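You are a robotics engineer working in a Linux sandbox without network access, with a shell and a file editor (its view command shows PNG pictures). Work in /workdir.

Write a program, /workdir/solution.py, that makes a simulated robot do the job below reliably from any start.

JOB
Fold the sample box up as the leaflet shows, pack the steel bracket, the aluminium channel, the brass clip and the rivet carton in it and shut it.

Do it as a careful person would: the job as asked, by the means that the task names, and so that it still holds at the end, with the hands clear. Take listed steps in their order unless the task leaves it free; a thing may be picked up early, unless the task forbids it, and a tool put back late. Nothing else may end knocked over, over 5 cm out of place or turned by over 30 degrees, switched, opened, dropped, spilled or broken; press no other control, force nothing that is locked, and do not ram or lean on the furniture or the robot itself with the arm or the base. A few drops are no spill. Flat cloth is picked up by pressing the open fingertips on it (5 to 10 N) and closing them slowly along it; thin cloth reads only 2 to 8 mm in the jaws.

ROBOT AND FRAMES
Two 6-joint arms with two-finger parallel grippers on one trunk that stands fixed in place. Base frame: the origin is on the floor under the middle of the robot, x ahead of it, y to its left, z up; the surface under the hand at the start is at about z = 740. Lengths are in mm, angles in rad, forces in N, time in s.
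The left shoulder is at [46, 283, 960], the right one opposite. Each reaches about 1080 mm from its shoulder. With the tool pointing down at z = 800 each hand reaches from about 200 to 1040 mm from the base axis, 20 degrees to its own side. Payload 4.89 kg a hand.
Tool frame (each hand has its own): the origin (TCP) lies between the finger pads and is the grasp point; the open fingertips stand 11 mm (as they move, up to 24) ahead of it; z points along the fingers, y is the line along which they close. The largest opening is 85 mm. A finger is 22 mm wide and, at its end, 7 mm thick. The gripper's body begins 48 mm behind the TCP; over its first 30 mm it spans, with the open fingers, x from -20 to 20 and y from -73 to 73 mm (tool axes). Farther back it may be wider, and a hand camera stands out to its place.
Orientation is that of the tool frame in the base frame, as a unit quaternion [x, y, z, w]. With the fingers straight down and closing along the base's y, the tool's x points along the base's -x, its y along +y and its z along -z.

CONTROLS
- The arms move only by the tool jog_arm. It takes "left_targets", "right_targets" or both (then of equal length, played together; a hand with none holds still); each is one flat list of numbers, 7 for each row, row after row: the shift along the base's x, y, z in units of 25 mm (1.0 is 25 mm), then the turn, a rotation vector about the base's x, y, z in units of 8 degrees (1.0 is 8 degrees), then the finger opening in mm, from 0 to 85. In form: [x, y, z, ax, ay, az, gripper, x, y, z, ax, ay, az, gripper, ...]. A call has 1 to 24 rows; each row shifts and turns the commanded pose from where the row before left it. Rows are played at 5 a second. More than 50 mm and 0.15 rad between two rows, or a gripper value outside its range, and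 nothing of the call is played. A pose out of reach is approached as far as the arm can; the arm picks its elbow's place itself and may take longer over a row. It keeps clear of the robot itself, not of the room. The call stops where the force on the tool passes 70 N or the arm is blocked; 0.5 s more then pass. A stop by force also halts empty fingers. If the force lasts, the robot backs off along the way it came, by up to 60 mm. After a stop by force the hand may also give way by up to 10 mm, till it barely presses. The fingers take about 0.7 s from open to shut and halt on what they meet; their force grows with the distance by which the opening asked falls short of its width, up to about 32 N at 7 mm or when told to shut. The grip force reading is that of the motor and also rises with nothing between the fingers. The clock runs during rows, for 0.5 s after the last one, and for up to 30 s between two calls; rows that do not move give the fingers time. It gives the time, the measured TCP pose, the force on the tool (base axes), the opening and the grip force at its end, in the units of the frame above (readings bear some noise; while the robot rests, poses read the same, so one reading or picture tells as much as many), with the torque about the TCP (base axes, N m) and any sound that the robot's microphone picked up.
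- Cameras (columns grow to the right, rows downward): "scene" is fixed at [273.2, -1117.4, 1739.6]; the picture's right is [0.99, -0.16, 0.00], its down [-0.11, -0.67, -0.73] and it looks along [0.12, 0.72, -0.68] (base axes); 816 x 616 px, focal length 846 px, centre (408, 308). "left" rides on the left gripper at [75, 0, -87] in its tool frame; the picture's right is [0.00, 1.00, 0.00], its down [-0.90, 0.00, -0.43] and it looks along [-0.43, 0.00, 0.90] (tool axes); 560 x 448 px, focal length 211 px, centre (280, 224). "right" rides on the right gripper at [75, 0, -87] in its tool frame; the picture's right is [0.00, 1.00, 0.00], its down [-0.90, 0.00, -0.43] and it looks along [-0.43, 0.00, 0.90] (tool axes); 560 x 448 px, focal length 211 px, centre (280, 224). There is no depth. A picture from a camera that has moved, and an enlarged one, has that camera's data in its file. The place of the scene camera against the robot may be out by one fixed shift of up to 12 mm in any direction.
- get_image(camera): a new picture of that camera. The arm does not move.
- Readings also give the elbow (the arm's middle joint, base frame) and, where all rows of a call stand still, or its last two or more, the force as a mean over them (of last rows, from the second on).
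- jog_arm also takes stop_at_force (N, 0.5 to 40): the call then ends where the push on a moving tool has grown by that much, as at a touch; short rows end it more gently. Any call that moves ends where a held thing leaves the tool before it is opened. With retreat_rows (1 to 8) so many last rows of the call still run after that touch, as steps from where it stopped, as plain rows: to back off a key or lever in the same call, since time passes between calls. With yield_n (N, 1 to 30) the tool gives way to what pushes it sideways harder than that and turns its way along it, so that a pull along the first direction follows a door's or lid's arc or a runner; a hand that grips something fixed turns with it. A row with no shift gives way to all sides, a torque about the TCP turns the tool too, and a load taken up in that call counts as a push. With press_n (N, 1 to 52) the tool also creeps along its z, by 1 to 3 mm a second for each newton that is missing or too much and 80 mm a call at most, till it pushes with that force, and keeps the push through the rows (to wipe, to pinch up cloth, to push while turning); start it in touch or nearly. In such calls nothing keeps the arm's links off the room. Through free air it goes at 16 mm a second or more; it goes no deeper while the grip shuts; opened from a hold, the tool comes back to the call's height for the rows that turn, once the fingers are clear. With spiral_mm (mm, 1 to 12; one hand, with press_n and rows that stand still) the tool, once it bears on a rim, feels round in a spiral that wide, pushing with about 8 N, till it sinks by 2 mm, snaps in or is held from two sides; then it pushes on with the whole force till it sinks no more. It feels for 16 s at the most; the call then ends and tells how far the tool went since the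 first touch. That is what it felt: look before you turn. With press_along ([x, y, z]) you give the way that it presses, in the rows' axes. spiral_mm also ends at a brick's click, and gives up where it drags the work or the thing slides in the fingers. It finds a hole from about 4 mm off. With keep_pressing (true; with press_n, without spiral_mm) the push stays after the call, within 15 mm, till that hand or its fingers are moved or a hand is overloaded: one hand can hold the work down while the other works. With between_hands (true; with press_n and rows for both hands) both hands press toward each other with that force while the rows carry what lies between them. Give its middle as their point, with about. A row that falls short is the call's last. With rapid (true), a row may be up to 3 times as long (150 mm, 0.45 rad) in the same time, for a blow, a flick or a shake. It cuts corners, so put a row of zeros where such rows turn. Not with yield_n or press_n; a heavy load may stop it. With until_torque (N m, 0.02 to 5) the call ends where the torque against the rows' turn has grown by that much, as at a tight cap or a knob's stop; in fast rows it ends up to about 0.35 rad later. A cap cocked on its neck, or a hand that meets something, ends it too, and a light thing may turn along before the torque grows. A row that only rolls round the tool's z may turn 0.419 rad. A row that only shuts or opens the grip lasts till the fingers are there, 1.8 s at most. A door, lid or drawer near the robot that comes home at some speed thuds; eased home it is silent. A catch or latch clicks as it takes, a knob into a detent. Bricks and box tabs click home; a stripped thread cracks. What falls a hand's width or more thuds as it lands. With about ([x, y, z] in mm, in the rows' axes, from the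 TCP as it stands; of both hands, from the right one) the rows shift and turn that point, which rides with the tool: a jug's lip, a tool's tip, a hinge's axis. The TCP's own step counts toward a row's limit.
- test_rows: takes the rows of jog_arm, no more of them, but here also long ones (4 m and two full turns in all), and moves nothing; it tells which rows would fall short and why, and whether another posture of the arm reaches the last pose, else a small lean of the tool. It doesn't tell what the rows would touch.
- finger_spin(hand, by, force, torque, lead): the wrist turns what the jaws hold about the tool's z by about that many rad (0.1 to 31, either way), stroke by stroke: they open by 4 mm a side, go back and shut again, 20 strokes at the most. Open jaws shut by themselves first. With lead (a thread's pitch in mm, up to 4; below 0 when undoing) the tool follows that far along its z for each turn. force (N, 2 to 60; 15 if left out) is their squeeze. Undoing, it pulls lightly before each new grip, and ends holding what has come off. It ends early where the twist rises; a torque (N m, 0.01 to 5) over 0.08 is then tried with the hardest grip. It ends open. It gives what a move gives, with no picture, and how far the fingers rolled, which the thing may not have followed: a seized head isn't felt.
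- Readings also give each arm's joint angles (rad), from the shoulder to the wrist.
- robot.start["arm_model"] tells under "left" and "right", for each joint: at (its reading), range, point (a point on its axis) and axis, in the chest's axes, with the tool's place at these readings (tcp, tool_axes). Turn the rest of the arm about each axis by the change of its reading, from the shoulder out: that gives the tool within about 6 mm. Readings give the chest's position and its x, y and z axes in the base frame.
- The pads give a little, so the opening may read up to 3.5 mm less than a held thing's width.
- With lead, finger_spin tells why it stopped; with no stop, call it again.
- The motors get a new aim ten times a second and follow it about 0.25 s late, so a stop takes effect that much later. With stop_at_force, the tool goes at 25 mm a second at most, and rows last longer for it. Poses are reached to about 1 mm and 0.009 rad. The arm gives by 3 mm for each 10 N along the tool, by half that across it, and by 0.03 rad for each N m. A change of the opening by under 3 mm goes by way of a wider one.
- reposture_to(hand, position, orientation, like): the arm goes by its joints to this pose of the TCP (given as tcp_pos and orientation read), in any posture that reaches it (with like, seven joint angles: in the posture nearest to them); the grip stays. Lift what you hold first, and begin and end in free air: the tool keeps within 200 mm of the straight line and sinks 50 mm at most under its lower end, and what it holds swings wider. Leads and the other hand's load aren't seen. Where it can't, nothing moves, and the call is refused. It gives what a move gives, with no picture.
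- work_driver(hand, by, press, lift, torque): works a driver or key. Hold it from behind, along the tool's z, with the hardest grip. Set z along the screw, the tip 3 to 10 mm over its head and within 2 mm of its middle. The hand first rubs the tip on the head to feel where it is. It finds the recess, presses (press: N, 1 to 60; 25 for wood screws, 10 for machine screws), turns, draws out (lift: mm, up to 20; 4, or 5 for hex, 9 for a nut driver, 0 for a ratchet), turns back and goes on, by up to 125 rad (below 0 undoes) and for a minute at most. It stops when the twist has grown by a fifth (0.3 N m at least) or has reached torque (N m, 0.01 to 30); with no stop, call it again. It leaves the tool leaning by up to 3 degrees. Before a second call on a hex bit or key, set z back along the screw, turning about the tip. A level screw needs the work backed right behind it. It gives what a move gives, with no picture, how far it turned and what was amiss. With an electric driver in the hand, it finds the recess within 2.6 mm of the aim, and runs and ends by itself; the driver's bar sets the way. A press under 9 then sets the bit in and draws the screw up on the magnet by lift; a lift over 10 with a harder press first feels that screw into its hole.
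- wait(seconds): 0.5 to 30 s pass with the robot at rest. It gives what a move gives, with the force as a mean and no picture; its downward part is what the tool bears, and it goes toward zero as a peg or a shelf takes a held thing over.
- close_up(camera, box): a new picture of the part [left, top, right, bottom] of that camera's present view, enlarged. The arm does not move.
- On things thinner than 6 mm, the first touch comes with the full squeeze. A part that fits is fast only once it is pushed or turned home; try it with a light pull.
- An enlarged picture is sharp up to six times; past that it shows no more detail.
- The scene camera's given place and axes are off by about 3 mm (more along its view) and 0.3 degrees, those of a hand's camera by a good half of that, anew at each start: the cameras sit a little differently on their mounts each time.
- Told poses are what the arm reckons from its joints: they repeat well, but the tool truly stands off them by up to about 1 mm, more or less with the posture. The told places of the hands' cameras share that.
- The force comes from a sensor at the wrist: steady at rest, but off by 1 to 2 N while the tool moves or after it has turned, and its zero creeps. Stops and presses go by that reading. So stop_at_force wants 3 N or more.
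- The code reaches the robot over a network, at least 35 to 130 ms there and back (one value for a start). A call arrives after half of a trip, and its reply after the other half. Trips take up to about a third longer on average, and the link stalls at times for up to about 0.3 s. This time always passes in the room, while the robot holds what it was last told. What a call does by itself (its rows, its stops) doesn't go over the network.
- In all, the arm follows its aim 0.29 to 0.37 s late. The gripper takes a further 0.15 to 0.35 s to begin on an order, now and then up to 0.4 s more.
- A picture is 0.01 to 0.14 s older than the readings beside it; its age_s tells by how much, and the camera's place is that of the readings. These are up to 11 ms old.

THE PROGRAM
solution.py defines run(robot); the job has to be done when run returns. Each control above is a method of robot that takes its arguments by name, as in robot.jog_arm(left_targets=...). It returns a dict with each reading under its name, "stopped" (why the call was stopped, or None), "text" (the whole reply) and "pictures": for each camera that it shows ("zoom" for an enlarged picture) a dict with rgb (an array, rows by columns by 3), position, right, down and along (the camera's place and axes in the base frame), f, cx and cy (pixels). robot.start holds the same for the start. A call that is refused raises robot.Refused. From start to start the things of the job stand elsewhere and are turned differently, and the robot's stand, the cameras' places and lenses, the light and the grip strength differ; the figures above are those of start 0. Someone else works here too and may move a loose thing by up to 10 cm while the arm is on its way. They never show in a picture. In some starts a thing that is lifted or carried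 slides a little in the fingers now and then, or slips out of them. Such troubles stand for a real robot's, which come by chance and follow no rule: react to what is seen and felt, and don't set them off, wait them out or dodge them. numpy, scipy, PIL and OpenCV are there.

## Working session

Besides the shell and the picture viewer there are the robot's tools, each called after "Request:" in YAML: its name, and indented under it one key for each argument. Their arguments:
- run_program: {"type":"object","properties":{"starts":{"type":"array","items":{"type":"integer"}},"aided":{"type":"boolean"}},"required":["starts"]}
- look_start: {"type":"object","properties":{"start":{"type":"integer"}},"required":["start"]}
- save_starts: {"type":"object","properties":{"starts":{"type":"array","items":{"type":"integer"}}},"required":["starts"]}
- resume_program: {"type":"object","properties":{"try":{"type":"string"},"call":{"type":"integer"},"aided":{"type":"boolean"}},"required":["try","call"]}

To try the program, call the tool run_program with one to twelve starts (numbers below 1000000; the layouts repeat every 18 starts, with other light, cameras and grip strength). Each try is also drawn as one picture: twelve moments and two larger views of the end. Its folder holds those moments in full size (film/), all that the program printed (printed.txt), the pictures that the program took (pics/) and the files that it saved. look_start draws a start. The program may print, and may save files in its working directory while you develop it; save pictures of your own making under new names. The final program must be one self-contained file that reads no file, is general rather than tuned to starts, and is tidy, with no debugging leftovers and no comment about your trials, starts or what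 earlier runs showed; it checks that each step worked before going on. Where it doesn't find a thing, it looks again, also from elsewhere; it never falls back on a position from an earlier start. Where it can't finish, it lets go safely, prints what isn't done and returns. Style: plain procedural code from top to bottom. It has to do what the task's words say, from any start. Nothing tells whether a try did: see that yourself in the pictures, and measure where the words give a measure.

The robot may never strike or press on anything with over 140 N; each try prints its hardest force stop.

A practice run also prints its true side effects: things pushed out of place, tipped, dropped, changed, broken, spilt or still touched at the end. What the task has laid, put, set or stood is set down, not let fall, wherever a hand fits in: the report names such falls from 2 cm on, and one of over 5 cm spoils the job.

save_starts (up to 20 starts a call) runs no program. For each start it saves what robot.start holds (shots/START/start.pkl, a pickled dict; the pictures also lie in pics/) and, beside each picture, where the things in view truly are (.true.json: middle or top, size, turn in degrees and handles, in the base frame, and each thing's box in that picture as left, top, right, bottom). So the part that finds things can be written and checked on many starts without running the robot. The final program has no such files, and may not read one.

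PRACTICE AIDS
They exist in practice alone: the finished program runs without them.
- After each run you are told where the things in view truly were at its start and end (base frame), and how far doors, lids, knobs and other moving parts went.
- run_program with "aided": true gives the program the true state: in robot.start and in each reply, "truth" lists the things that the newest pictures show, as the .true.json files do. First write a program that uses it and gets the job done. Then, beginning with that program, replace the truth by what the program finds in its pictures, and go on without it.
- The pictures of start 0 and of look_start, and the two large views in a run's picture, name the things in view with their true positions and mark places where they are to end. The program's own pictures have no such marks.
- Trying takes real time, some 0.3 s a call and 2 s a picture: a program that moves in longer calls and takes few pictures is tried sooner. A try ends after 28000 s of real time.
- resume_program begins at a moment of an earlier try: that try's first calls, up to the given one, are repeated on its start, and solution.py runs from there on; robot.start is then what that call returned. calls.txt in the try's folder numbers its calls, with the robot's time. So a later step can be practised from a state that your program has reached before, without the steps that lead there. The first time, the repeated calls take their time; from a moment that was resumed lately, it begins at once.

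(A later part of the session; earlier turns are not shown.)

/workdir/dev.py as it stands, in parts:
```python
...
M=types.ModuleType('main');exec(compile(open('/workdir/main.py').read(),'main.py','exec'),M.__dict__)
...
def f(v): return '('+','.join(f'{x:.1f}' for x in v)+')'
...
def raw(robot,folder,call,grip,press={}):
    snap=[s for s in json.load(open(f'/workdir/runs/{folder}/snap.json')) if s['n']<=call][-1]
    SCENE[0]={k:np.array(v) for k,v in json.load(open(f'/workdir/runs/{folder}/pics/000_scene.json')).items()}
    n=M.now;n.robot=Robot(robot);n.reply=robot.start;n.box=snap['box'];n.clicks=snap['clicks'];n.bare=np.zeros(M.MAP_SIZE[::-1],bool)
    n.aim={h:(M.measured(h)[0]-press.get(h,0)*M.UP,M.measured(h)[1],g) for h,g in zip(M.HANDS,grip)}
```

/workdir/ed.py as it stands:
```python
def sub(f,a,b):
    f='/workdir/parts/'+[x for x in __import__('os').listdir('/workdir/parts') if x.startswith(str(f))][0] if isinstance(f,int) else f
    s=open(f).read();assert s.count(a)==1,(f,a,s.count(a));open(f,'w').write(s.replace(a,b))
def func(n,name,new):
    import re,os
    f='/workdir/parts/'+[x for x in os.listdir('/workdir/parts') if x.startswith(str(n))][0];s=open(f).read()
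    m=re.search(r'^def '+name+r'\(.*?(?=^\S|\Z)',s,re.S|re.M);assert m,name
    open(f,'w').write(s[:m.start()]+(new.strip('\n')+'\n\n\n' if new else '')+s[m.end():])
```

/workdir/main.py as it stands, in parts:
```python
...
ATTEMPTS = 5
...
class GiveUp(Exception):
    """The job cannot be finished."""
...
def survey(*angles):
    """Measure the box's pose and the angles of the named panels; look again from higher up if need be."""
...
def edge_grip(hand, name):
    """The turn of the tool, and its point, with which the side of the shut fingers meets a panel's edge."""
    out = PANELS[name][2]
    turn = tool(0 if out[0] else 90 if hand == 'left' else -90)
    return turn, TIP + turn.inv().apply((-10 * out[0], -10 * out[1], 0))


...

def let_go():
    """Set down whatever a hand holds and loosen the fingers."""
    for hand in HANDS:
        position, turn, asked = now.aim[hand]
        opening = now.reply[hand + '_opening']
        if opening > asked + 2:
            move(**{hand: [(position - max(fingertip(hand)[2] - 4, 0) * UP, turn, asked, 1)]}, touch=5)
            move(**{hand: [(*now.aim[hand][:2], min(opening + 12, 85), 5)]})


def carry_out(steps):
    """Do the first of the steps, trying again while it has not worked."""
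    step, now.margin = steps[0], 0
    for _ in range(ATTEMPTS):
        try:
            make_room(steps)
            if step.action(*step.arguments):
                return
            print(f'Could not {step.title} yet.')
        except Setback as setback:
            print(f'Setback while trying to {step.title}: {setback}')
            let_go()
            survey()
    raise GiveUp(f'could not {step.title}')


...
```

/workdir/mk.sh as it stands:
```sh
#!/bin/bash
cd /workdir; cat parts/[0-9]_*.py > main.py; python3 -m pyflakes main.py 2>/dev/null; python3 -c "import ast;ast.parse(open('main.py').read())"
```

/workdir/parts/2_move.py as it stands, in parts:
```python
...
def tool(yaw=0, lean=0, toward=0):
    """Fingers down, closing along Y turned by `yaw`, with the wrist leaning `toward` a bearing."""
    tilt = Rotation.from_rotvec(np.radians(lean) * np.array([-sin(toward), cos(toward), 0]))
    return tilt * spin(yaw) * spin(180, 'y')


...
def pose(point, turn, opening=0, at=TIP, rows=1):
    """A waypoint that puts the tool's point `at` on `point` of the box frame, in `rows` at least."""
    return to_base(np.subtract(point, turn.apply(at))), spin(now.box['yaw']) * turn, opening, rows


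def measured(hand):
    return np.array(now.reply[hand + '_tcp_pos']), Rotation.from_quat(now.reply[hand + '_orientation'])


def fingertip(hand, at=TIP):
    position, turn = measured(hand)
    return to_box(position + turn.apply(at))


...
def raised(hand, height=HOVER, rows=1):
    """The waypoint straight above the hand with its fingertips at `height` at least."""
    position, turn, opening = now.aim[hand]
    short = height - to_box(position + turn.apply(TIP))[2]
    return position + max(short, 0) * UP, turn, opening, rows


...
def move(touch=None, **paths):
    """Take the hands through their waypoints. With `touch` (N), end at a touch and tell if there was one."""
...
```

Request:
run_program:
  starts: [109,125,110,123]

```text
start 109: the program ran to its end; ended at 176 s after 105 calls; force stops 4, the hardest at 70 N; side effects: sample box is still touched; picture: runs/059_start109/film.png
truly, at the start (base frame, mm): sample box middle [351.0, -284.0, 741.0], turned 174.0 degrees; steel bracket middle [305.0, -54.0, 749.0], turned -7.0 degrees; sample box inside top [351.0, -286.0, 743.0], turned 174.0 degrees; aluminium channel middle [389.0, 143.0, 749.0], turned 31.0 degrees; brass clip middle [547.0, 145.0, 749.0], turned -164.0 degrees; rivet carton middle [320.0, 29.0, 749.0], turned -79.0 degrees; box leaflet middle [668.0, -340.0, 873.0], turned -82.0 degrees; sample box left side middle [456.0, -295.0, 741.0], turned to 0.0 degrees (shut 90.0, open 0.0); sample box left back ear middle [444.0, -405.0, 741.0], turned to 0.0 degrees (shut 90.0, open 0.0); sample box left front ear middle [468.0, -184.0, 741.0], turned to -0.0 degrees (shut 90.0, open 0.0); sample box left lid wing middle [423.0, -513.0, 741.0], turned to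 0.0 degrees (shut 90.0, open 0.0); sample box back wall middle [339.0, -394.0, 741.0], turned to -0.0 degrees (shut 90.0, open 0.0); sample box front wall middle [363.0, -174.0, 741.0], turned to -0.0 degrees (shut 90.0, open 0.0); sample box wall top middle [366.0, -147.0, 741.0], turned to -0.0 degrees (shut 90.0, open 0.0); sample box inner wall middle [368.0, -120.0, 741.0], turned to 0.0 degrees (shut 90.0, open 0.0); sample box lid middle [328.0, -499.0, 741.0], turned to 0.0 degrees (shut 90.0, open 0.0)
truly, at the end (base frame, mm): sample box middle [411.0, -243.0, 741.0], turned 169.0 degrees; steel bracket middle [306.0, -51.0, 749.0], turned -2.0 degrees; sample box inside top [411.0, -245.0, 743.0], turned 169.0 degrees; aluminium channel middle [389.0, 143.0, 749.0], turned 31.0 degrees; brass clip middle [547.0, 145.0, 749.0], turned -164.0 degrees; rivet carton middle [320.0, 29.0, 749.0], turned -79.0 degrees; sample box left side middle [491.0, -259.0, 766.0], turned to 90.9 degrees (shut 90.0, open 0.0); sample box right side middle [308.0, -223.0, 741.0], turned to 0.0 degrees (shut 90.0, open 0.0); sample box left front ear middle [527.0, -156.0, 766.0], turned to -32.2 degrees (shut 90.0, open 0.0); sample box right back ear middle [287.0, -331.0, 742.0], turned to 0.1 degrees (shut 90.0, open 0.0); sample box left back ear middle [487.0, -365.0, 766.0], turned to -37.6 degrees (shut 90.0, open 0.0); sample box front wall middle [433.0, -135.0, 742.0], turned to 0.2 degrees (shut 90.0, open 0.0); sample box right front ear middle [329.0, -113.0, 741.0], turned to 0.0 degrees (shut 90.0, open 0.0); sample box back wall middle [390.0, -352.0, 741.0], turned to 0.0 degrees (shut 90.0, open 0.0); sample box wall top middle [438.0, -108.0, 742.0],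 turned to -0.0 degrees (shut 90.0, open 0.0); sample box inner wall middle [443.0, -81.0, 742.0], turned to -0.0 degrees (shut 90.0, open 0.0)
truly, parts that move: sample box left side turns from 90 (shut) to 0 (open) degrees: 0 at the start, 0 to 157.7 on the way, 90.9 at the end; sample box left back ear turns from 90 (shut) to 0 (open) degrees: 0 at the start, -68.7 to 0.1 on the way, -37.6 at the end; sample box left front ear turns from 90 (shut) to 0 (open) degrees: -0 at the start, -68.7 to -0 on the way, -32.2 at the end; sample box left lid wing turns from 90 (shut) to 0 (open) degrees: 0 at the start, 0 to 0.4 on the way, 0.3 at the end; sample box back wall turns from 90 (shut) to 0 (open) degrees: -0 at the start, -0.1 to 0.2 on the way, 0 at the end; sample box front wall turns from 90 (shut) to 0 (open) degrees: -0 at the start, -0 to 0.2 on the way, 0.2 at the end; sample box wall top turns from 90 (shut) to 0 (open) degrees: -0 at the start, -0 to -0 on the way, -0 at the end; sample box inner wall turns from 90 (shut) to 0 (open) degrees: 0 at the start, 0 to 0 on the way, -0 at the end
Setback while trying to fold up the near side: stopped in row 4 (right hand): the force on the tool passed its limit at 70 N (the readings are from after the stop); the commanded pose is now the measured one
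Setback while trying to fold up the near side: stopped in row 4 (right hand): the force on the tool passed its limit at 70 N (the readings are from after the stop); the commanded pose is now the measured one
Stopped: stopped in row 1 (right hand): the force on the tool passed its limit at 70 N (the readings are from after the stop); the commanded pose is now the measured one. Not done: fold up the near side, fold in the far front ear, fold in the near front ear, fold and lock the front wall, fold in the far back ear, fold in the near back ear, fold up the back wall, fold in the far wing, fold in the near wing, fold in the flap, pack the steel bracket, pack the aluminium channel, pack the brass clip, pack the rivet carton, check the contents, shut the box

start 125: the program ran to its end; ended at 652 s after 323 calls; force stops 1, the hardest at 70 N; side effects: none; picture: runs/059_start125/film.png
truly, at the start (base frame, mm): sample box middle [482.0, -190.0, 741.0], turned -179.0 degrees; steel bracket middle [505.0, 73.0, 749.0], turned -89.0 degrees; sample box inside top [482.0, -192.0, 743.0], turned -179.0 degrees; aluminium channel middle [327.0, 33.0, 749.0], turned 9.0 degrees; brass clip middle [500.0, 164.0, 749.0], turned -98.0 degrees; rivet carton middle [412.0, 135.0, 749.0], turned 113.0 degrees; sample box left back ear middle [589.0, -299.0, 741.0], turned to 0.0 degrees (shut 90.0, open 0.0); sample box left lid wing middle [580.0, -408.0, 741.0], turned to 0.0 degrees (shut 90.0, open 0.0); sample box back wall middle [483.0, -301.0, 741.0], turned to -0.0 degrees (shut 90.0, open 0.0); sample box left side middle [588.0, -189.0, 741.0], turned to 0.0 degrees (shut 90.0, open 0.0); sample box lid middle [485.0, -407.0, 741.0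], turned to 0.0 degrees (shut 90.0, open 0.0); sample box right back ear middle [378.0, -302.0, 741.0], turned to 0.0 degrees (shut 90.0, open 0.0); sample box left front ear middle [586.0, -76.0, 741.0], turned to -0.0 degrees (shut 90.0, open 0.0); sample box lid flap middle [486.0, -508.0, 741.0], turned to 0.0 degrees (shut 90.0, open 0.0); sample box right lid wing middle [389.0, -411.0, 741.0], turned to 0.0 degrees (shut 90.0, open 0.0); sample box right side middle [376.0, -192.0, 741.0], turned to 0.0 degrees (shut 90.0, open 0.0)
truly, at the end (base frame, mm): sample box inside top [490.0, -190.0, 743.0], turned -180.0 degrees; sample box wall top middle [490.0, -105.0, 789.0], turned to 92.7 degrees (shut 90.0, open 0.0); sample box lid flap middle [490.0, -114.0, 770.0], turned to 87.0 degrees (shut 90.0, open 0.0); sample box front wall middle [490.0, -102.0, 766.0], turned to 89.4 degrees (shut 90.0, open 0.0); sample box inner wall middle [490.0, -109.0, 766.0], turned to 86.4 degrees (shut 90.0, open 0.0); sample box lid middle [490.0, -196.0, 789.0], turned to 92.6 degrees (shut 90.0, open 0.0); sample box left lid wing middle [566.0, -192.0, 771.0], turned to 95.1 degrees (shut 90.0, open 0.0); sample box left side middle [571.0, -188.0, 766.0], turned to 91.2 degrees (shut 90.0, open 0.0); sample box back wall middle [491.0, -276.0, 766.0], turned to 87.4 degrees (shut 90.0, open 0.0); sample box right lid wing middle [415.0, -193.0, 771.0], turned to 94.9 degrees (shut 90.0, open 0.0); sample box right side middle [409.0, -189.0, 766.0], turned to 91.4 degrees (shut 90.0, open 0.0); box leaflet middle [837.0, -92.0, 873.0], turned -89.0 degrees
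truly, parts that move: sample box left back ear turns from 90 (shut) to 0 (open) degrees: 0 at the start, -68.4 to 170.1 on the way, 89.5 at the end; sample box left lid wing turns from 90 (shut) to 0 (open) degrees: 0 at the start, 0 to 169.5 on the way, 95.1 at the end; sample box back wall turns from 90 (shut) to 0 (open) degrees: -0 at the start, -0.2 to 90.7 on the way, 87.4 at the end; sample box left side turns from 90 (shut) to 0 (open) degrees: 0 at the start, 0 to 157.7 on the way, 91.2 at the end; sample box lid turns from 90 (shut) to 0 (open) degrees: 0 at the start, -0.3 to 92.6 on the way, 92.6 at the end; sample box right back ear turns from 90 (shut) to 0 (open) degrees: 0 at the start, -71.8 to 170.4 on the way, 89.5 at the end; sample box left front ear turns from 90 (shut) to 0 (open) degrees: -0 at the start, -68.5 to 167.7 on the way, 89.6 at the end; sample box lid flap turns from 90 (shut) to 0 (open) degrees: 0 at the start, 0 to 108.1 on the way, 87 at the end
Setback while trying to fold in the near wing: stopped in row 4 (right hand): the force on the tool passed its limit at 70 N (the readings are from after the stop); the commanded pose is now the measured one
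The box is folded, packed and shut.

start 110: the program ran to its end; ended at 721 s after 381 calls; force stops 1, the hardest at 70 N; side effects: none; picture: runs/059_start110/film.png
truly, at the start (base frame, mm): sample box middle [388.0, -233.0, 741.0], turned -163.0 degrees; steel bracket middle [427.0, 33.0, 749.0], turned 150.0 degrees; sample box inside top [389.0, -235.0, 743.0], turned -163.0 degrees; aluminium channel middle [402.0, 171.0, 749.0], turned -152.0 degrees; brass clip middle [503.0, 170.0, 749.0], turned 44.0 degrees; rivet carton middle [296.0, 48.0, 749.0], turned -14.0 degrees; box leaflet middle [700.0, -222.0, 873.0], turned -74.0 degrees; sample box left back ear middle [521.0, -308.0, 741.0], turned to 0.0 degrees (shut 90.0, open 0.0); sample box left lid wing middle [543.0, -416.0, 741.0], turned to 0.0 degrees (shut 90.0, open 0.0); sample box left side middle [489.0, -203.0, 741.0], turned to 0.0 degrees (shut 90.0, open 0.0); sample box back wall middle [420.0, -339.0, 741.0], turned to -0.0 degrees (shut 90.0, open 0.0); sample box lid middle [451.0, -440.0, 741.0], turned to 0.0 degrees (shut 90.0, open 0.0); sample box left front ear middle [457.0, -95.0, 741.0], turned to -0.0 degrees (shut 90.0, open 0.0); sample box lid flap middle [480.0, -537.0, 741.0], turned to 0.0 degrees (shut 90.0, open 0.0); sample box right back ear middle [319.0, -369.0, 741.0], turned to 0.0 degrees (shut 90.0, open 0.0); sample box front wall middle [356.0, -127.0, 741.0], turned to -0.0 degrees (shut 90.0, open 0.0)
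truly, at the end (base frame, mm): sample box middle [461.0, -246.0, 741.0], turned -178.0 degrees; sample box inside top [462.0, -248.0, 743.0], turned -178.0 degrees; sample box wall top middle [458.0, -162.0, 789.0], turned to 91.8 degrees (shut 90.0, open 0.0); sample box lid flap middle [459.0, -171.0, 771.0], turned to 87.4 degrees (shut 90.0, open 0.0); sample box front wall middle [458.0, -159.0, 766.0], turned to 89.4 degrees (shut 90.0, open 0.0); sample box inner wall middle [459.0, -166.0, 766.0], turned to 87.4 degrees (shut 90.0, open 0.0); sample box lid middle [462.0, -253.0, 790.0], turned to 92.1 degrees (shut 90.0, open 0.0); sample box left lid wing middle [537.0, -247.0, 772.0], turned to 93.7 degrees (shut 90.0, open 0.0); sample box left side middle [543.0, -243.0, 766.0], turned to 90.8 degrees (shut 90.0, open 0.0); sample box back wall middle [465.0, -334.0, 766.0], turned to 87.3 degrees (shut 90.0, open 0.0); sample box right lid wing middle [386.0, -253.0, 772.0], turned to 94.4 degrees (shut 90.0, open 0.0); box leaflet middle [700.0, -222.0, 873.0], turned -74.0 degrees; sample box right side middle [380.0, -249.0, 766.0], turned to 90.6 degrees (shut 90.0, open 0.0)
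truly, parts that move: sample box left back ear turns from 90 (shut) to 0 (open) degrees: 0 at the start, -68.4 to 171.7 on the way, 89.5 at the end; sample box left lid wing turns from 90 (shut) to 0 (open) degrees: 0 at the start, 0 to 167.9 on the way, 93.7 at the end; sample box left side turns from 90 (shut) to 0 (open) degrees: 0 at the start, 0 to 157.7 on the way, 90.8 at the end; sample box back wall turns from 90 (shut) to 0 (open) degrees: -0 at the start, -0.3 to 90.7 on the way, 87.3 at the end; sample box lid turns from 90 (shut) to 0 (open) degrees: 0 at the start, -0.3 to 92.1 on the way, 92.1 at the end; sample box left front ear turns from 90 (shut) to 0 (open) degrees: -0 at the start, -68.5 to 168.4 on the way, 89.6 at the end; sample box lid flap turns from 90 (shut) to 0 (open) degrees: 0 at the start, 0 to 110.5 on the way, 87.4 at the end; sample box right back ear turns from 90 (shut) to 0 (open) degrees: 0 at the start, -71.3 to 171.1 on the way, 89.4 at the end
Setback while trying to fold up the near side: stopped in row 4 (right hand): the force on the tool passed its limit at 70 N (the readings are from after the stop); the commanded pose is now the measured one
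The box is folded, packed and shut.

start 123: the program ran to its end; ended at 705 s after 356 calls; force stops 0; side effects: none; picture: runs/059_start123/film.png
truly, at the start (base frame, mm): sample box middle [503.0, -185.0, 741.0], turned -164.0 degrees; steel bracket middle [425.0, 100.0, 749.0], turned 90.0 degrees; sample box inside top [503.0, -187.0, 743.0], turned -164.0 degrees; aluminium channel middle [413.0, 22.0, 749.0], turned -140.0 degrees; brass clip middle [574.0, 23.0, 749.0], turned 57.0 degrees; rivet carton middle [550.0, 116.0, 749.0], turned -169.0 degrees; sample box left back ear middle [634.0, -263.0, 741.0], turned to 0.0 degrees (shut 90.0, open 0.0); sample box back wall middle [533.0, -292.0, 741.0], turned to -0.0 degrees (shut 90.0, open 0.0); sample box left lid wing middle [654.0, -371.0, 741.0], turned to 0.0 degrees (shut 90.0, open 0.0); sample box lid middle [561.0, -393.0, 741.0], turned to 0.0 degrees (shut 90.0, open 0.0); sample box left side middle [605.0, -157.0, 741.0], turned to 0.0 degrees (shut 90.0, open 0.0); sample box right back ear middle [431.0, -320.0, 741.0], turned to 0.0 degrees (shut 90.0, open 0.0); sample box right lid wing middle [470.0, -422.0, 741.0], turned to 0.0 degrees (shut 90.0, open 0.0); sample box lid flap middle [589.0, -491.0, 741.0], turned to 0.0 degrees (shut 90.0, open 0.0); sample box right side middle [401.0, -214.0, 741.0], turned to 0.0 degrees (shut 90.0, open 0.0); box leaflet middle [884.0, -150.0, 873.0], turned -103.0 degrees
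truly, at the end (base frame, mm): sample box inside top [543.0, -200.0, 743.0], turned -175.0 degrees; sample box wall top middle [536.0, -115.0, 789.0], turned to 91.9 degrees (shut 90.0, open 0.0); sample box lid flap middle [536.0, -123.0, 770.0], turned to 87.0 degrees (shut 90.0, open 0.0); sample box front wall middle [535.0, -112.0, 766.0], turned to 89.4 degrees (shut 90.0, open 0.0); sample box inner wall middle [536.0, -119.0, 766.0], turned to 87.3 degrees (shut 90.0, open 0.0); sample box lid middle [543.0, -205.0, 790.0], turned to 92.6 degrees (shut 90.0, open 0.0); sample box left lid wing middle [619.0, -196.0, 771.0], turned to 94.0 degrees (shut 90.0, open 0.0); sample box left side middle [624.0, -191.0, 766.0], turned to 90.7 degrees (shut 90.0, open 0.0); sample box back wall middle [550.0, -286.0, 766.0], turned to 87.4 degrees (shut 90.0, open 0.0); sample box right lid wing middle [468.0, -209.0, 771.0], turned to 94.7 degrees (shut 90.0, open 0.0); sample box right side middle [462.0, -205.0, 766.0], turned to 91.4 degrees (shut 90.0, open 0.0); box leaflet middle [884.0, -150.0, 873.0], turned -103.0 degrees
truly, parts that move: sample box left back ear turns from 90 (shut) to 0 (open) degrees: 0 at the start, -62 to 169.6 on the way, 89.5 at the end; sample box back wall turns from 90 (shut) to 0 (open) degrees: -0 at the start, -0.2 to 90.7 on the way, 87.4 at the end; sample box left lid wing turns from 90 (shut) to 0 (open) degrees: 0 at the start, 0 to 168.4 on the way, 94 at the end; sample box lid turns from 90 (shut) to 0 (open) degrees: 0 at the start, -0.3 to 92.6 on the way, 92.6 at the end; sample box left side turns from 90 (shut) to 0 (open) degrees: 0 at the start, 0 to 155.7 on the way, 90.7 at the end; sample box right back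 ear turns from 90 (shut) to 0 (open) degrees: 0 at the start, -72 to 171.6 on the way, 89.5 at the end; sample box right lid wing turns from 90 (shut) to 0 (open) degrees: 0 at the start, 0 to 169.4 on the way, 94.7 at the end; sample box lid flap turns from 90 (shut) to 0 (open) degrees: 0 at the start, 0 to 107 on the way, 87 at the end
Setback while trying to pack the rivet carton: the rivet carton is not in the fingers
The box is folded, packed and shut.
```

```bash
cd /workdir && tail -32 runs/059_start109/calls.txt | tr '\n' ';'; echo; grep -B1 -h "passed its limit" runs/0[3-5]*/log.txt | grep -v -E "^--|passed its" | cut -c1-200 | tail -30; grep -l "passed its limit" runs/0[3-5]*/log.txt | tr '\n' ' '
```

```text
74 129.8 s jog_arm;75 133.7 s jog_arm;76 136.2 s jog_arm;77 137.7 s jog_arm;78 140.8 s jog_arm;79 140.9 s get_image;80 141.1 s get_image;81 144.8 s jog_arm;82 144.8 s get_image;83 145.0 s get_image;84 146.9 s jog_arm;85 148.4 s jog_arm;86 150.5 s jog_arm;87 152.2 s jog_arm;88 153.6 s jog_arm;89 154.7 s jog_arm;90 156.2 s jog_arm;91 159.3 s jog_arm;92 159.4 s get_image;93 159.7 s get_image;94 163.3 s jog_arm;95 163.4 s get_image;96 163.7 s get_image;97 165.4 s jog_arm;98 166.9 s jog_arm;99 168.9 s jog_arm;100 170.6 s jog_arm;101 172.1 s jog_arm;102 173.2 s jog_arm;103 174.7 s jog_arm;104 175.3 s jog_arm;105 175.9 s jog_arm;
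78 t132 pry:580<fold_side:611 r(-138.2,0.8,0.0) e(0.2,0.8,1.5) F(0.8,0.8,0.0) g0.0
204 t370 pry:559<fold_wing:744 l(42.8,-221.6,6.9) e(0.7,0.5,17.8) F(-0.1,0.9,-0.1) g0.0 r(-133.0,-228.5,-0.2) e(-2.6,-0.5,-1.0) F(-2.5,1.5,13.4) g0.0
218 t390 pry:582<fold_wing:744 r(-123.4,-228.1,0.0) e(-6.9,-0.1,0.2) F(-0.2,1.1,0.7) g0.0
132 t586  r(-131.1,-228.8,6.3) e(2.2,-0.3,10.3) F(6.1,-0.8,6.5) g2.0
133 t587  r(-132.2,-228.7,0.9) e(1.4,-0.7,-6.1) F(1.5,0.6,2.2) g2.0
171 t648  r(-133.6,-227.2,0.6) e(-0.1,0.8,-0.3) F(1.1,-0.4,0.2) g0.0
172 t648  r(-133.6,-227.2,0.6) e(-0.0,0.3,-6.4) F(-0.2,-1.2,0.0) g0.0
215 t720  r(-133.4,-228.7,0.1) e(0.1,-0.3,1.5) F(-0.1,-0.2,0.4) g0.0
243 t766  r(-133.2,-228.3,0.1) e(0.3,0.1,1.2) F(-1.0,-0.3,-0.1) g0.0
78 t132 pry:614<fold_side:652 r(-135.2,0.0,-0.2) e(0.9,0.1,1.6) F(-0.2,-0.4,0.2) g0.0
runs/047_start20/log.txt runs/048_start29/log.txt runs/051_start29/log.txt runs/058_start109/log.txt 
```

```bash
cd /workdir && ls runs/059_start109/film; grep -h -E "pry:(59[0-9]|6[01][0-9])" runs/055_start5*/log.txt | grep -E "fold_side|fold_wing" | cut -c1-140 | head -50
```

```text
00_0s.png
01_14s.png
02_37s.png
03_50s.png
04_66s.png
05_77s.png
06_95s.png
07_107s.png
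08_122s.png
09_138s.png
10_163s.png
11_176s.png
46 t74 pry:594<fold_side:631 r(142.0,0.3,0.2) e(0.1,0.2,1.7) F(-1.1,0.3,3.1) g0.0
47 t75 pry:595<fold_side:631 r(141.3,-0.2,1.3) e(6.7,-0.2,2.6) F(18.6,-0.2,-0.3) g0.0
48 t78 pry:596<fold_side:631 r(131.9,-0.3,29.9) e(4.9,-0.3,2.3) F(11.8,-1.3,1.9) g0.0
67 t114 pry:594<fold_side:631 r(-135.4,0.7,0.2) e(-0.0,0.8,1.6) F(0.7,-0.6,1.5) g0.0
68 t116 pry:595<fold_side:631 r(-135.2,0.7,0.3) e(-5.7,0.7,0.3) F(-13.1,-0.7,4.1) g0.0
69 t118 pry:596<fold_side:631 r(-126.3,0.3,28.4) e(-4.4,0.3,-0.4) F(-10.3,-0.3,0.5) g0.0
176 t333 pry:594<fold_wing:773 r(128.1,-227.9,0.2) e(0.0,0.1,1.5) F(1.0,-0.2,2.9) g0.0
177 t334 pry:595<fold_wing:773 r(127.6,-228.4,1.0) e(5.6,-0.4,2.1) F(18.4,-0.2,-0.4) g0.0
178 t337 pry:596<fold_wing:773 r(119.5,-228.3,25.1) e(3.7,-0.3,2.1) F(11.4,-0.9,1.3) g0.0
197 t369 pry:594<fold_wing:773 r(-124.5,-227.7,0.1) e(0.1,0.4,1.5) F(-3.2,0.4,2.6) g0.0
198 t371 pry:595<fold_wing:773 r(-124.3,-227.7,0.2) e(-5.3,0.5,-0.5) F(-16.5,-2.5,2.0) g0.0
199 t373 pry:596<fold_wing:773 r(-115.9,-227.0,25.0) e(-3.1,1.1,0.3) F(-10.5,-0.3,1.0) g0.0
47 t76 pry:594<fold_side:631 r(137.8,0.1,-0.2) e(-0.3,0.2,1.3) F(-1.0,0.3,1.2) g0.0
48 t77 pry:595<fold_side:631 r(137.5,0.0,0.0) e(4.9,0.1,2.6) F(15.1,2.0,2.0) g0.0
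49 t80 pry:596<fold_side:631 r(128.5,-0.4,28.2) e(3.6,-0.4,1.9) F(11.2,0.5,1.4) g0.0
68 t117 pry:594<fold_side:631 r(-138.1,0.2,-0.2) e(-0.2,0.2,1.5) F(-0.6,-0.9,3.1) g0.0
69 t119 pry:595<fold_side:631 r(-137.3,-0.1,0.1) e(-5.7,-0.1,0.5) F(-15.3,-1.3,3.5) g0.0
70 t122 pry:596<fold_side:631 r(-128.4,-0.2,27.6) e(-4.4,-0.3,-0.8) F(-11.1,-2.0,0.9) g0.0
189 t358 pry:594<fold_wing:773 r(124.3,-227.5,0.0) e(0.3,0.6,1.9) F(-0.6,1.4,2.2) g0.0
190 t360 pry:595<fold_wing:773 r(123.7,-227.8,0.2) e(6.7,0.2,2.8) F(19.9,0.2,-0.5) g0.0
191 t362 pry:596<fold_wing:773 r(115.1,-227.8,24.7) e(4.1,0.3,3.3) F(11.9,-0.3,1.4) g0.0
209 t395 pry:594<fold_wing:773 r(-128.6,-227.6,-0.2) e(-0.3,0.4,1.4) F(-1.5,1.5,4.9) g0.0
210 t396 pry:595<fold_wing:773 r(-128.0,-227.6,0.0) e(-6.1,0.4,-0.4) F(-18.3,0.9,3.8) g0.0
211 t399 pry:596<fold_wing:773 r(-119.5,-228.0,24.5) e(-3.8,0.0,0.0) F(-11.4,0.3,1.4) g0.0
16 t22 pry:594<fold_side:631 r(139.4,0.0,-0.2) e(-0.2,0.0,1.5) F(0.6,-0.5,2.1) g0.0
17 t23 pry:595<fold_side:631 r(139.2,0.1,0.3) e(4.8,0.1,1.7) F(14.0,-0.7,-0.6) g0.0
18 t26 pry:596<fold_side:631 r(130.3,0.0,28.6) e(3.7,0.0,1.2) F(9.2,-1.1,0.7) g0.0
67 t115 pry:594<fold_side:631 r(-136.9,0.8,-0.1) e(0.1,0.8,1.6) F(-0.7,-1.3,4.0) g0.0
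68 t116 pry:595<fold_side:631 r(-136.8,0.3,0.0) e(-5.6,0.3,0.4) F(-12.9,1.6,3.5) g0.0
69 t119 pry:596<fold_side:631 r(-127.3,0.4,28.0) e(-3.8,0.4,-0.4) F(-10.3,-0.9,0.9) g0.0
177 t332 pry:594<fold_wing:773 r(126.9,-227.6,-0.2) e(0.2,0.5,1.7) F(-1.3,-0.3,1.7) g0.0
178 t333 pry:595<fold_wing:773 r(126.2,-227.7,0.1) e(7.6,0.4,2.9) F(19.5,0.1,1.4) g0.0
179 t336 pry:596<fold_wing:773 r(118.1,-228.3,24.0) e(5.3,-0.2,2.8) F(13.3,-0.5,3.2) g0.0
197 t368 pry:594<fold_wing:773 r(-127.7,-228.0,-0.3) e(-0.2,-0.1,1.2) F(1.8,-0.6,3.7) g0.0
198 t370 pry:595<fold_wing:773 r(-127.3,-227.6,-0.1) e(-5.6,0.4,-0.6) F(-13.4,-1.1,2.9) g0.0
199 t373 pry:596<fold_wing:773 r(-116.4,-228.1,24.7) e(-1.1,-0.2,0.2) F(-0.8,0.2,-0.5) g0.0
16 t24 pry:594<fold_side:631 r(139.1,-0.2,0.1) e(-0.2,-0.1,1.5) F(1.6,-1.1,2.6) g0.0
17 t25 pry:595<fold_side:631 r(139.0,-0.2,0.4) e(4.6,-0.1,1.5) F(12.0,-1.9,-0.5) g0.0
18 t28 pry:596<fold_side:631 r(130.0,-0.2,29.0) e(3.4,-0.2,1.3) F(8.8,-0.4,0.3) g0.0
37 t65 pry:594<fold_side:631 r(-137.3,-0.6,-0.1) e(0.1,-0.6,1.3) F(0.8,0.7,3.3) g0.0
38 t67 pry:595<fold_side:631 r(-137.2,-0.6,0.1) e(-5.3,-0.5,-0.4) F(-14.5,0.4,4.1) g0.0
39 t70 pry:596<fold_side:631 r(-123.8,-0.4,29.3) e(0.2,-0.4,-0.1) F(1.3,0.6,-0.9) g0.0
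```

```bash
cd /workdir && cat > solution.py <<'EOF'
import sys; sys.path.insert(0,'/workdir')
from dev import *
def run(robot):
    raw(robot,'058_start109',77,(0,0),{'left':13.5})
    rng=np.random.default_rng(0)
    def go(*p):
        for k in range(6):
            try: M.move(right=list(p));return k
            except M.Setback as e:
                R=M.measured('right')[1];z=R.apply([0,0,1]);print('  stop',f(M.fingertip('right')),np.round(z[:2]*57.3,2),str(e)[:18]);p=p[-1:]
        return 9
    for lean,toward in ((0,0),(2,180),(2,0),(2,90),(0,0),(4,180)):
        t=M.tool(0,lean,toward);o=[]
        for i in range(12):
            x,y=-139-rng.uniform(0,3),rng.uniform(-3,3)
            o.append(go(M.pose((x,y,0.6),t,rows=3),M.pose((x,y,-1.8),t,rows=2),M.pose((x,y,-1.8),t,rows=3),M.pose((x,y,2),t,rows=2)))
        print(lean,toward,o)
EOF
```

```text
(no output)
```

Request:
resume_program:
  try: "058_start109"
  call: 77

```text
start 109: the program ran to its end; ended at 336 s after 95 calls; force stops 23, the hardest at 70 N; side effects: none; picture: runs/060_start109/film.png
truly, at the start (base frame, mm): sample box middle [351.0, -284.0, 741.0], turned 174.0 degrees; steel bracket middle [305.0, -54.0, 749.0], turned -7.0 degrees; sample box inside top [351.0, -286.0, 743.0], turned 174.0 degrees; aluminium channel middle [389.0, 143.0, 749.0], turned 31.0 degrees; brass clip middle [547.0, 145.0, 749.0], turned -164.0 degrees; rivet carton middle [320.0, 29.0, 749.0], turned -79.0 degrees; box leaflet middle [668.0, -340.0, 873.0], turned -82.0 degrees; sample box left side middle [456.0, -295.0, 741.0], turned to 0.0 degrees (shut 90.0, open 0.0); sample box left back ear middle [444.0, -405.0, 741.0], turned to 0.0 degrees (shut 90.0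, open 0.0); sample box left front ear middle [468.0, -184.0, 741.0], turned to -0.0 degrees (shut 90.0, open 0.0); sample box left lid wing middle [423.0, -513.0, 741.0], turned to 0.0 degrees (shut 90.0, open 0.0); sample box back wall middle [339.0, -394.0, 741.0], turned to -0.0 degrees (shut 90.0, open 0.0); sample box front wall middle [363.0, -174.0, 741.0], turned to -0.0 degrees (shut 90.0, open 0.0); sample box wall top middle [366.0, -147.0, 741.0], turned to -0.0 degrees (shut 90.0, open 0.0); sample box inner wall middle [368.0, -120.0, 741.0], turned to 0.0 degrees (shut 90.0, open 0.0); sample box lid middle [328.0, -499.0, 741.0], turned to 0.0 degrees (shut 90.0, open 0.0)
truly, at the end (base frame, mm): sample box middle [411.0, -241.0, 741.0], turned 169.0 degrees; steel bracket middle [307.0, -48.0, 749.0], turned 5.0 degrees; sample box inside top [411.0, -242.0, 743.0], turned 169.0 degrees; aluminium channel middle [389.0, 143.0, 749.0], turned 31.0 degrees; brass clip middle [547.0, 145.0, 749.0], turned -164.0 degrees; rivet carton middle [320.0, 29.0, 749.0], turned -79.0 degrees; sample box left side middle [490.0, -256.0, 766.0], turned to 91.6 degrees (shut 90.0, open 0.0); sample box right side middle [307.0, -220.0, 742.0], turned to 0.7 degrees (shut 90.0, open 0.0); sample box right back ear middle [286.0, -328.0, 742.0], turned to 0.1 degrees (shut 90.0, open 0.0); sample box left back ear middle [486.0, -362.0, 766.0], turned to -37.7 degrees (shut 90.0, open 0.0); sample box left front ear middle [527.0, -154.0, 766.0], turned to -33.3 degrees (shut 90.0, open 0.0); sample box front wall middle [433.0, -132.0, 742.0], turned to 0.0 degrees (shut 90.0, open 0.0); sample box back wall middle [390.0, -349.0, 742.0], turned to 0.0 degrees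 (shut 90.0, open 0.0); sample box right front ear middle [329.0, -110.0, 742.0], turned to -0.0 degrees (shut 90.0, open 0.0); sample box wall top middle [438.0, -105.0, 742.0], turned to -0.0 degrees (shut 90.0, open 0.0); sample box inner wall middle [443.0, -79.0, 742.0], turned to -0.0 degrees (shut 90.0, open 0.0)
truly, parts that move: sample box left side turns from 90 (shut) to 0 (open) degrees: 0 at the start, 0 to 157.8 on the way, 91.6 at the end; sample box left back ear turns from 90 (shut) to 0 (open) degrees: 0 at the start, -68.8 to 0.1 on the way, -37.7 at the end; sample box left front ear turns from 90 (shut) to 0 (open) degrees: -0 at the start, -68.9 to -0 on the way, -33.3 at the end; sample box left lid wing turns from 90 (shut) to 0 (open) degrees: 0 at the start, 0 to 0.4 on the way, 0.4 at the end; sample box back wall turns from 90 (shut) to 0 (open) degrees: -0 at the start, -0.1 to 0.2 on the way, 0 at the end; sample box front wall turns from 90 (shut) to 0 (open) degrees: -0 at the start, -0 to -0 on the way, 0 at the end; sample box wall top turns from 90 (shut) to 0 (open) degrees: -0 at the start, -0 to -0 on the way, -0 at the end; sample box inner wall turns from 90 (shut) to 0 (open) degrees: 0 at the start, 0 to 0 on the way, -0 at the end
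  stop (-135.8,-2.8,0.3) [ 0.8  -0.08] stopped in row 5 (
  stop (-141.4,-1.7,0.8) [-0.38 -0.31] stopped in row 7 (
0 0 [0, 0, 0, 0, 0, 0, 1, 1, 0, 0, 0, 0]
  stop (-139.7,2.0,0.1) [ 1.91 -0.43] stopped in row 5 (
  stop (-139.5,1.3,3.5) [ 1.8  -0.41] stopped in row 7 (
  stop (-145.1,-1.2,4.3) [-0.09 -0.91] stopped in row 6 (
  stop (-141.7,1.2,2.2) [ 1.09 -0.57] stopped in row 1 (
  stop (-140.4,2.0,0.6) [ 0.88 -0.43] stopped in row 1 (
  stop (-141.3,1.4,0.4) [ 0.75 -0.54] stopped in row 1 (
  stop (-141.1,-0.9,1.2) [ 1.8  -0.41] stopped in row 6 (
  stop (-140.0,1.1,0.0) [ 1.69 -0.4 ] stopped in row 5 (
  stop (-140.1,1.0,0.1) [ 1.8  -0.41] stopped in row 1 (
2 180 [0, 0, 1, 0, 1, 0, 4, 0, 1, 0, 2, 0]
2 0 [0, 0, 0, 0, 0, 0, 0, 0, 0, 0, 0, 0]
2 90 [0, 0, 0, 0, 0, 0, 0, 0, 0, 0, 0, 0]
  stop (-138.6,3.5,0.7) [-0.01 -0.11] stopped in row 10 
  stop (-139.4,3.1,0.8) [-0.14 -0.22] stopped in row 1 (
  stop (-139.2,3.1,-0.1) [-0.14 -0.22] stopped in row 1 (
  stop (-140.9,2.4,2.9) [-0.14 -0.22] stopped in row 7 (
  stop (-138.8,1.9,1.4) [-0.14 -0.22] stopped in row 1 (
  stop (-139.8,0.4,0.0) [-0.24 -0.09] stopped in row 5 (
0 0 [3, 0, 0, 0, 0, 1, 0, 1, 0, 1, 0, 0]
  stop (-140.3,0.0,4.4) [ 3.36 -0.92] stopped in row 7 (
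  stop (-143.8,-2.4,3.6) [ 1.93 -1.35] stopped in row 1 (
  stop (-139.3,0.2,2.8) [ 3.01 -1.  ] stopped in row 1 (
  stop (-139.5,-0.1,0.3) [ 3.01 -1.01] stopped in row 2 (
  stop (-140.4,-1.5,0.5) [ 3.94 -0.87] stopped in row 6 (
  stop (-142.2,-0.1,1.2) [ 3.57 -1.06] stopped in row 6 (
4 180 [4, 0, 1, 0, 0, 0, 1, 0, 0, 0, 0, 0]
```

```bash
cd /workdir && cat > solution.py <<'EOF'
import sys; sys.path.insert(0,'/workdir')
from dev import *
def run(robot):
    raw(robot,'058_start109',77,(0,0),{'left':13.5})
    rng=np.random.default_rng(1)
    M.move(left=[M.raised('left',200),M.pose((40,150,250),M.tool())])
    def go(*p):
        for k in range(9):
            try: M.move(right=list(p));return k
            except M.Setback as e: p=p[-1:]
        return 9
    for x0,V in ((-146,((0,0),(1,0),(2,0),(1,90),(2,90),(1,-90),(2,45))),(146,((0,0),(2,180),(2,0)))):
      M.move(right=[M.raised('right',120),M.pose((x0,0,120),M.tool()),M.pose((x0,0,8),M.tool())])
      for lean,toward in V:
        t=M.tool(0,lean,toward);o=[]
        for i in range(30):
            x,y=x0-rng.uniform(0,3),rng.uniform(-3,3)
            o.append(go(M.pose((x,y,0.6),t,rows=2),M.pose((x,y,-1.8),t,rows=2),M.pose((x,y,-1.8),t,rows=3),M.pose((x,y,3),t,rows=1)))
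        print(x0,lean,toward,''.join(map(str,o)),np.round(M.measured('right')[1].apply([0,0,1])[:2]*57.3,2))
EOF
```

```text
(no output)
```

Request:
resume_program:
  try: "058_start109"
  call: 77

```text
start 109: the program ran to its end; ended at 857 s after 361 calls; force stops 58, the hardest at 70 N; side effects: none; picture: runs/061_start109/film.png
truly, at the start (base frame, mm): sample box middle [351.0, -284.0, 741.0], turned 174.0 degrees; steel bracket middle [305.0, -54.0, 749.0], turned -7.0 degrees; sample box inside top [351.0, -286.0, 743.0], turned 174.0 degrees; aluminium channel middle [389.0, 143.0, 749.0], turned 31.0 degrees; brass clip middle [547.0, 145.0, 749.0], turned -164.0 degrees; rivet carton middle [320.0, 29.0, 749.0], turned -79.0 degrees; box leaflet middle [668.0, -340.0, 873.0], turned -82.0 degrees; sample box left side middle [456.0, -295.0, 741.0], turned to 0.0 degrees (shut 90.0, open 0.0); sample box left back ear middle [444.0, -405.0, 741.0], turned to 0.0 degrees (shut 90.0, open 0.0); sample box left front ear middle [468.0, -184.0, 741.0], turned to -0.0 degrees (shut 90.0, open 0.0); sample box left lid wing middle [423.0, -513.0, 741.0], turned to 0.0 degrees (shut 90.0, open 0.0); sample box back wall middle [339.0, -394.0, 741.0], turned to -0.0 degrees (shut 90.0, open 0.0); sample box front wall middle [363.0, -174.0, 741.0], turned to -0.0 degrees (shut 90.0, open 0.0); sample box wall top middle [366.0, -147.0, 741.0], turned to -0.0 degrees (shut 90.0, open 0.0); sample box inner wall middle [368.0, -120.0, 741.0], turned to 0.0 degrees (shut 90.0, open 0.0); sample box lid middle [328.0, -499.0, 741.0], turned to 0.0 degrees (shut 90.0, open 0.0)
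truly, at the end (base frame, mm): sample box middle [413.0, -247.0, 742.0], turned 168.0 degrees; steel bracket middle [307.0, -48.0, 749.0], turned 5.0 degrees; sample box inside top [413.0, -249.0, 743.0], turned 168.0 degrees; aluminium channel middle [389.0, 143.0, 749.0], turned 31.0 degrees; brass clip middle [547.0, 145.0, 749.0], turned -164.0 degrees; rivet carton middle [320.0, 29.0, 749.0], turned -79.0 degrees; sample box left side middle [492.0, -263.0, 766.0], turned to 91.7 degrees (shut 90.0, open 0.0); sample box left back ear middle [487.0, -369.0, 766.0], turned to -37.7 degrees (shut 90.0, open 0.0); sample box left front ear middle [529.0, -160.0, 766.0], turned to -29.9 degrees (shut 90.0, open 0.0); box leaflet middle [668.0, -340.0, 873.0], turned -82.0 degrees; sample box back wall middle [391.0, -355.0, 741.0], turned to -0.0 degrees (shut 90.0, open 0.0); sample box front wall middle [436.0, -138.0, 742.0], turned to 0.0 degrees (shut 90.0, open 0.0); sample box wall top middle [441.0, -112.0, 742.0], turned to -0.0 degrees (shut 90.0, open 0.0); sample box inner wall middle [447.0, -85.0, 742.0], turned to -0.0 degrees (shut 90.0, open 0.0); sample box left lid wing middle [463.0, -481.0, 742.0], turned to 0.4 degrees (shut 90.0, open 0.0); sample box right side middle [310.0, -226.0, 742.0], turned to 0.1 degrees (shut 90.0, open 0.0)
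truly, parts that move: sample box left side turns from 90 (shut) to 0 (open) degrees: 0 at the start, 0 to 91.7 on the way, 91.7 at the end; sample box left back ear turns from 90 (shut) to 0 (open) degrees: 0 at the start, -37.7 to 0 on the way, -37.7 at the end; sample box left front ear turns from 90 (shut) to 0 (open) degrees: -0 at the start, -29.9 to -0 on the way, -29.9 at the end; sample box left lid wing turns from 90 (shut) to 0 (open) degrees: 0 at the start, 0 to 0.4 on the way, 0.4 at the end; sample box back wall turns from 90 (shut) to 0 (open) degrees: -0 at the start, -0 to 0.1 on the way, -0 at the end; sample box front wall turns from 90 (shut) to 0 (open) degrees: -0 at the start, -0 to -0 on the way, 0 at the end; sample box wall top turns from 90 (shut) to 0 (open) degrees: -0 at the start, -0 to -0 on the way, -0 at the end; sample box inner wall turns from 90 (shut) to 0 (open) degrees: 0 at the start, 0 to 0 on the way, -0 at the end
-146 0 0 100101100112000121200000002000 [-0.24 -0.09]
-146 1 0 001020000310021121103000011001 [-0.88  0.44]
-146 2 0 010020002012110010000002201010 [-1.93  0.32]
-146 1 90 100000000000000000000000000000 [-0.22 -1.01]
-146 2 90 000000000000000000000000000000 [-0.57 -2.13]
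-146 1 -90 000000000100100000000000000001 [0.2  0.79]
-146 2 45 000000000000000000000000000000 [-1.61 -1.1 ]
146 0 0 000000000000000000000000000000 [-0.1   0.13]
146 2 180 000000000000000000000000000000 [ 1.9  -0.54]
146 2 0 000000000000000000000000000000 [-1.8   0.42]
```

```bash
cd /workdir && python3 - <<'EOF'
from ed import *
sub(5,"""    turn = tool(0 if out[0] else 90 if hand == 'left' else -90)
""","""    yaw = 0 if out[0] else 90 if hand == 'left' else -90
    turn = tool(yaw, 2.5, yaw + 90)  # one fingertip meets the table more softly than both at once
""")
sub(7,"""            let_go()
            survey()
    raise GiveUp(f'could not {step.title}')""","""            recover()
    raise GiveUp(f'could not {step.title}')""")
sub(7,"""def carry_out(steps):""",'''def recover():
    """Get the hands clear after a setback and measure the box anew."""
    for _ in range(ATTEMPTS):
        with suppress(Setback):
            let_go()
            return survey()
    raise GiveUp('the hands cannot get clear')


def carry_out(steps):''')
EOF
./mk.sh; cp main.py solution.py; awk 'length>120' main.py; (W=12 python3 dry2.py 1 12 | grep -v move & W=12 python3 dry2.py 2 11 | grep -v move; wait)
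```

```text
1 edge 169 223
The box is folded, packed and shut.
    {'arms fold_side': 12, 'leaf fold_side': 4, 'self fold_ear': 8, 'leaf fold_wing': 10}
12 edge 329 327
The box is folded, packed and shut.
    {'self make_room': 5, 'arms fold_side': 12}
2 edge 244 276
The box is folded, packed and shut.
    {'arms fold_side': 12, 'leaf fold_side': 6}
11 edge 175 327
The box is folded, packed and shut.
    {'arms fold_side': 12, 'self fold_ear': 9}
```

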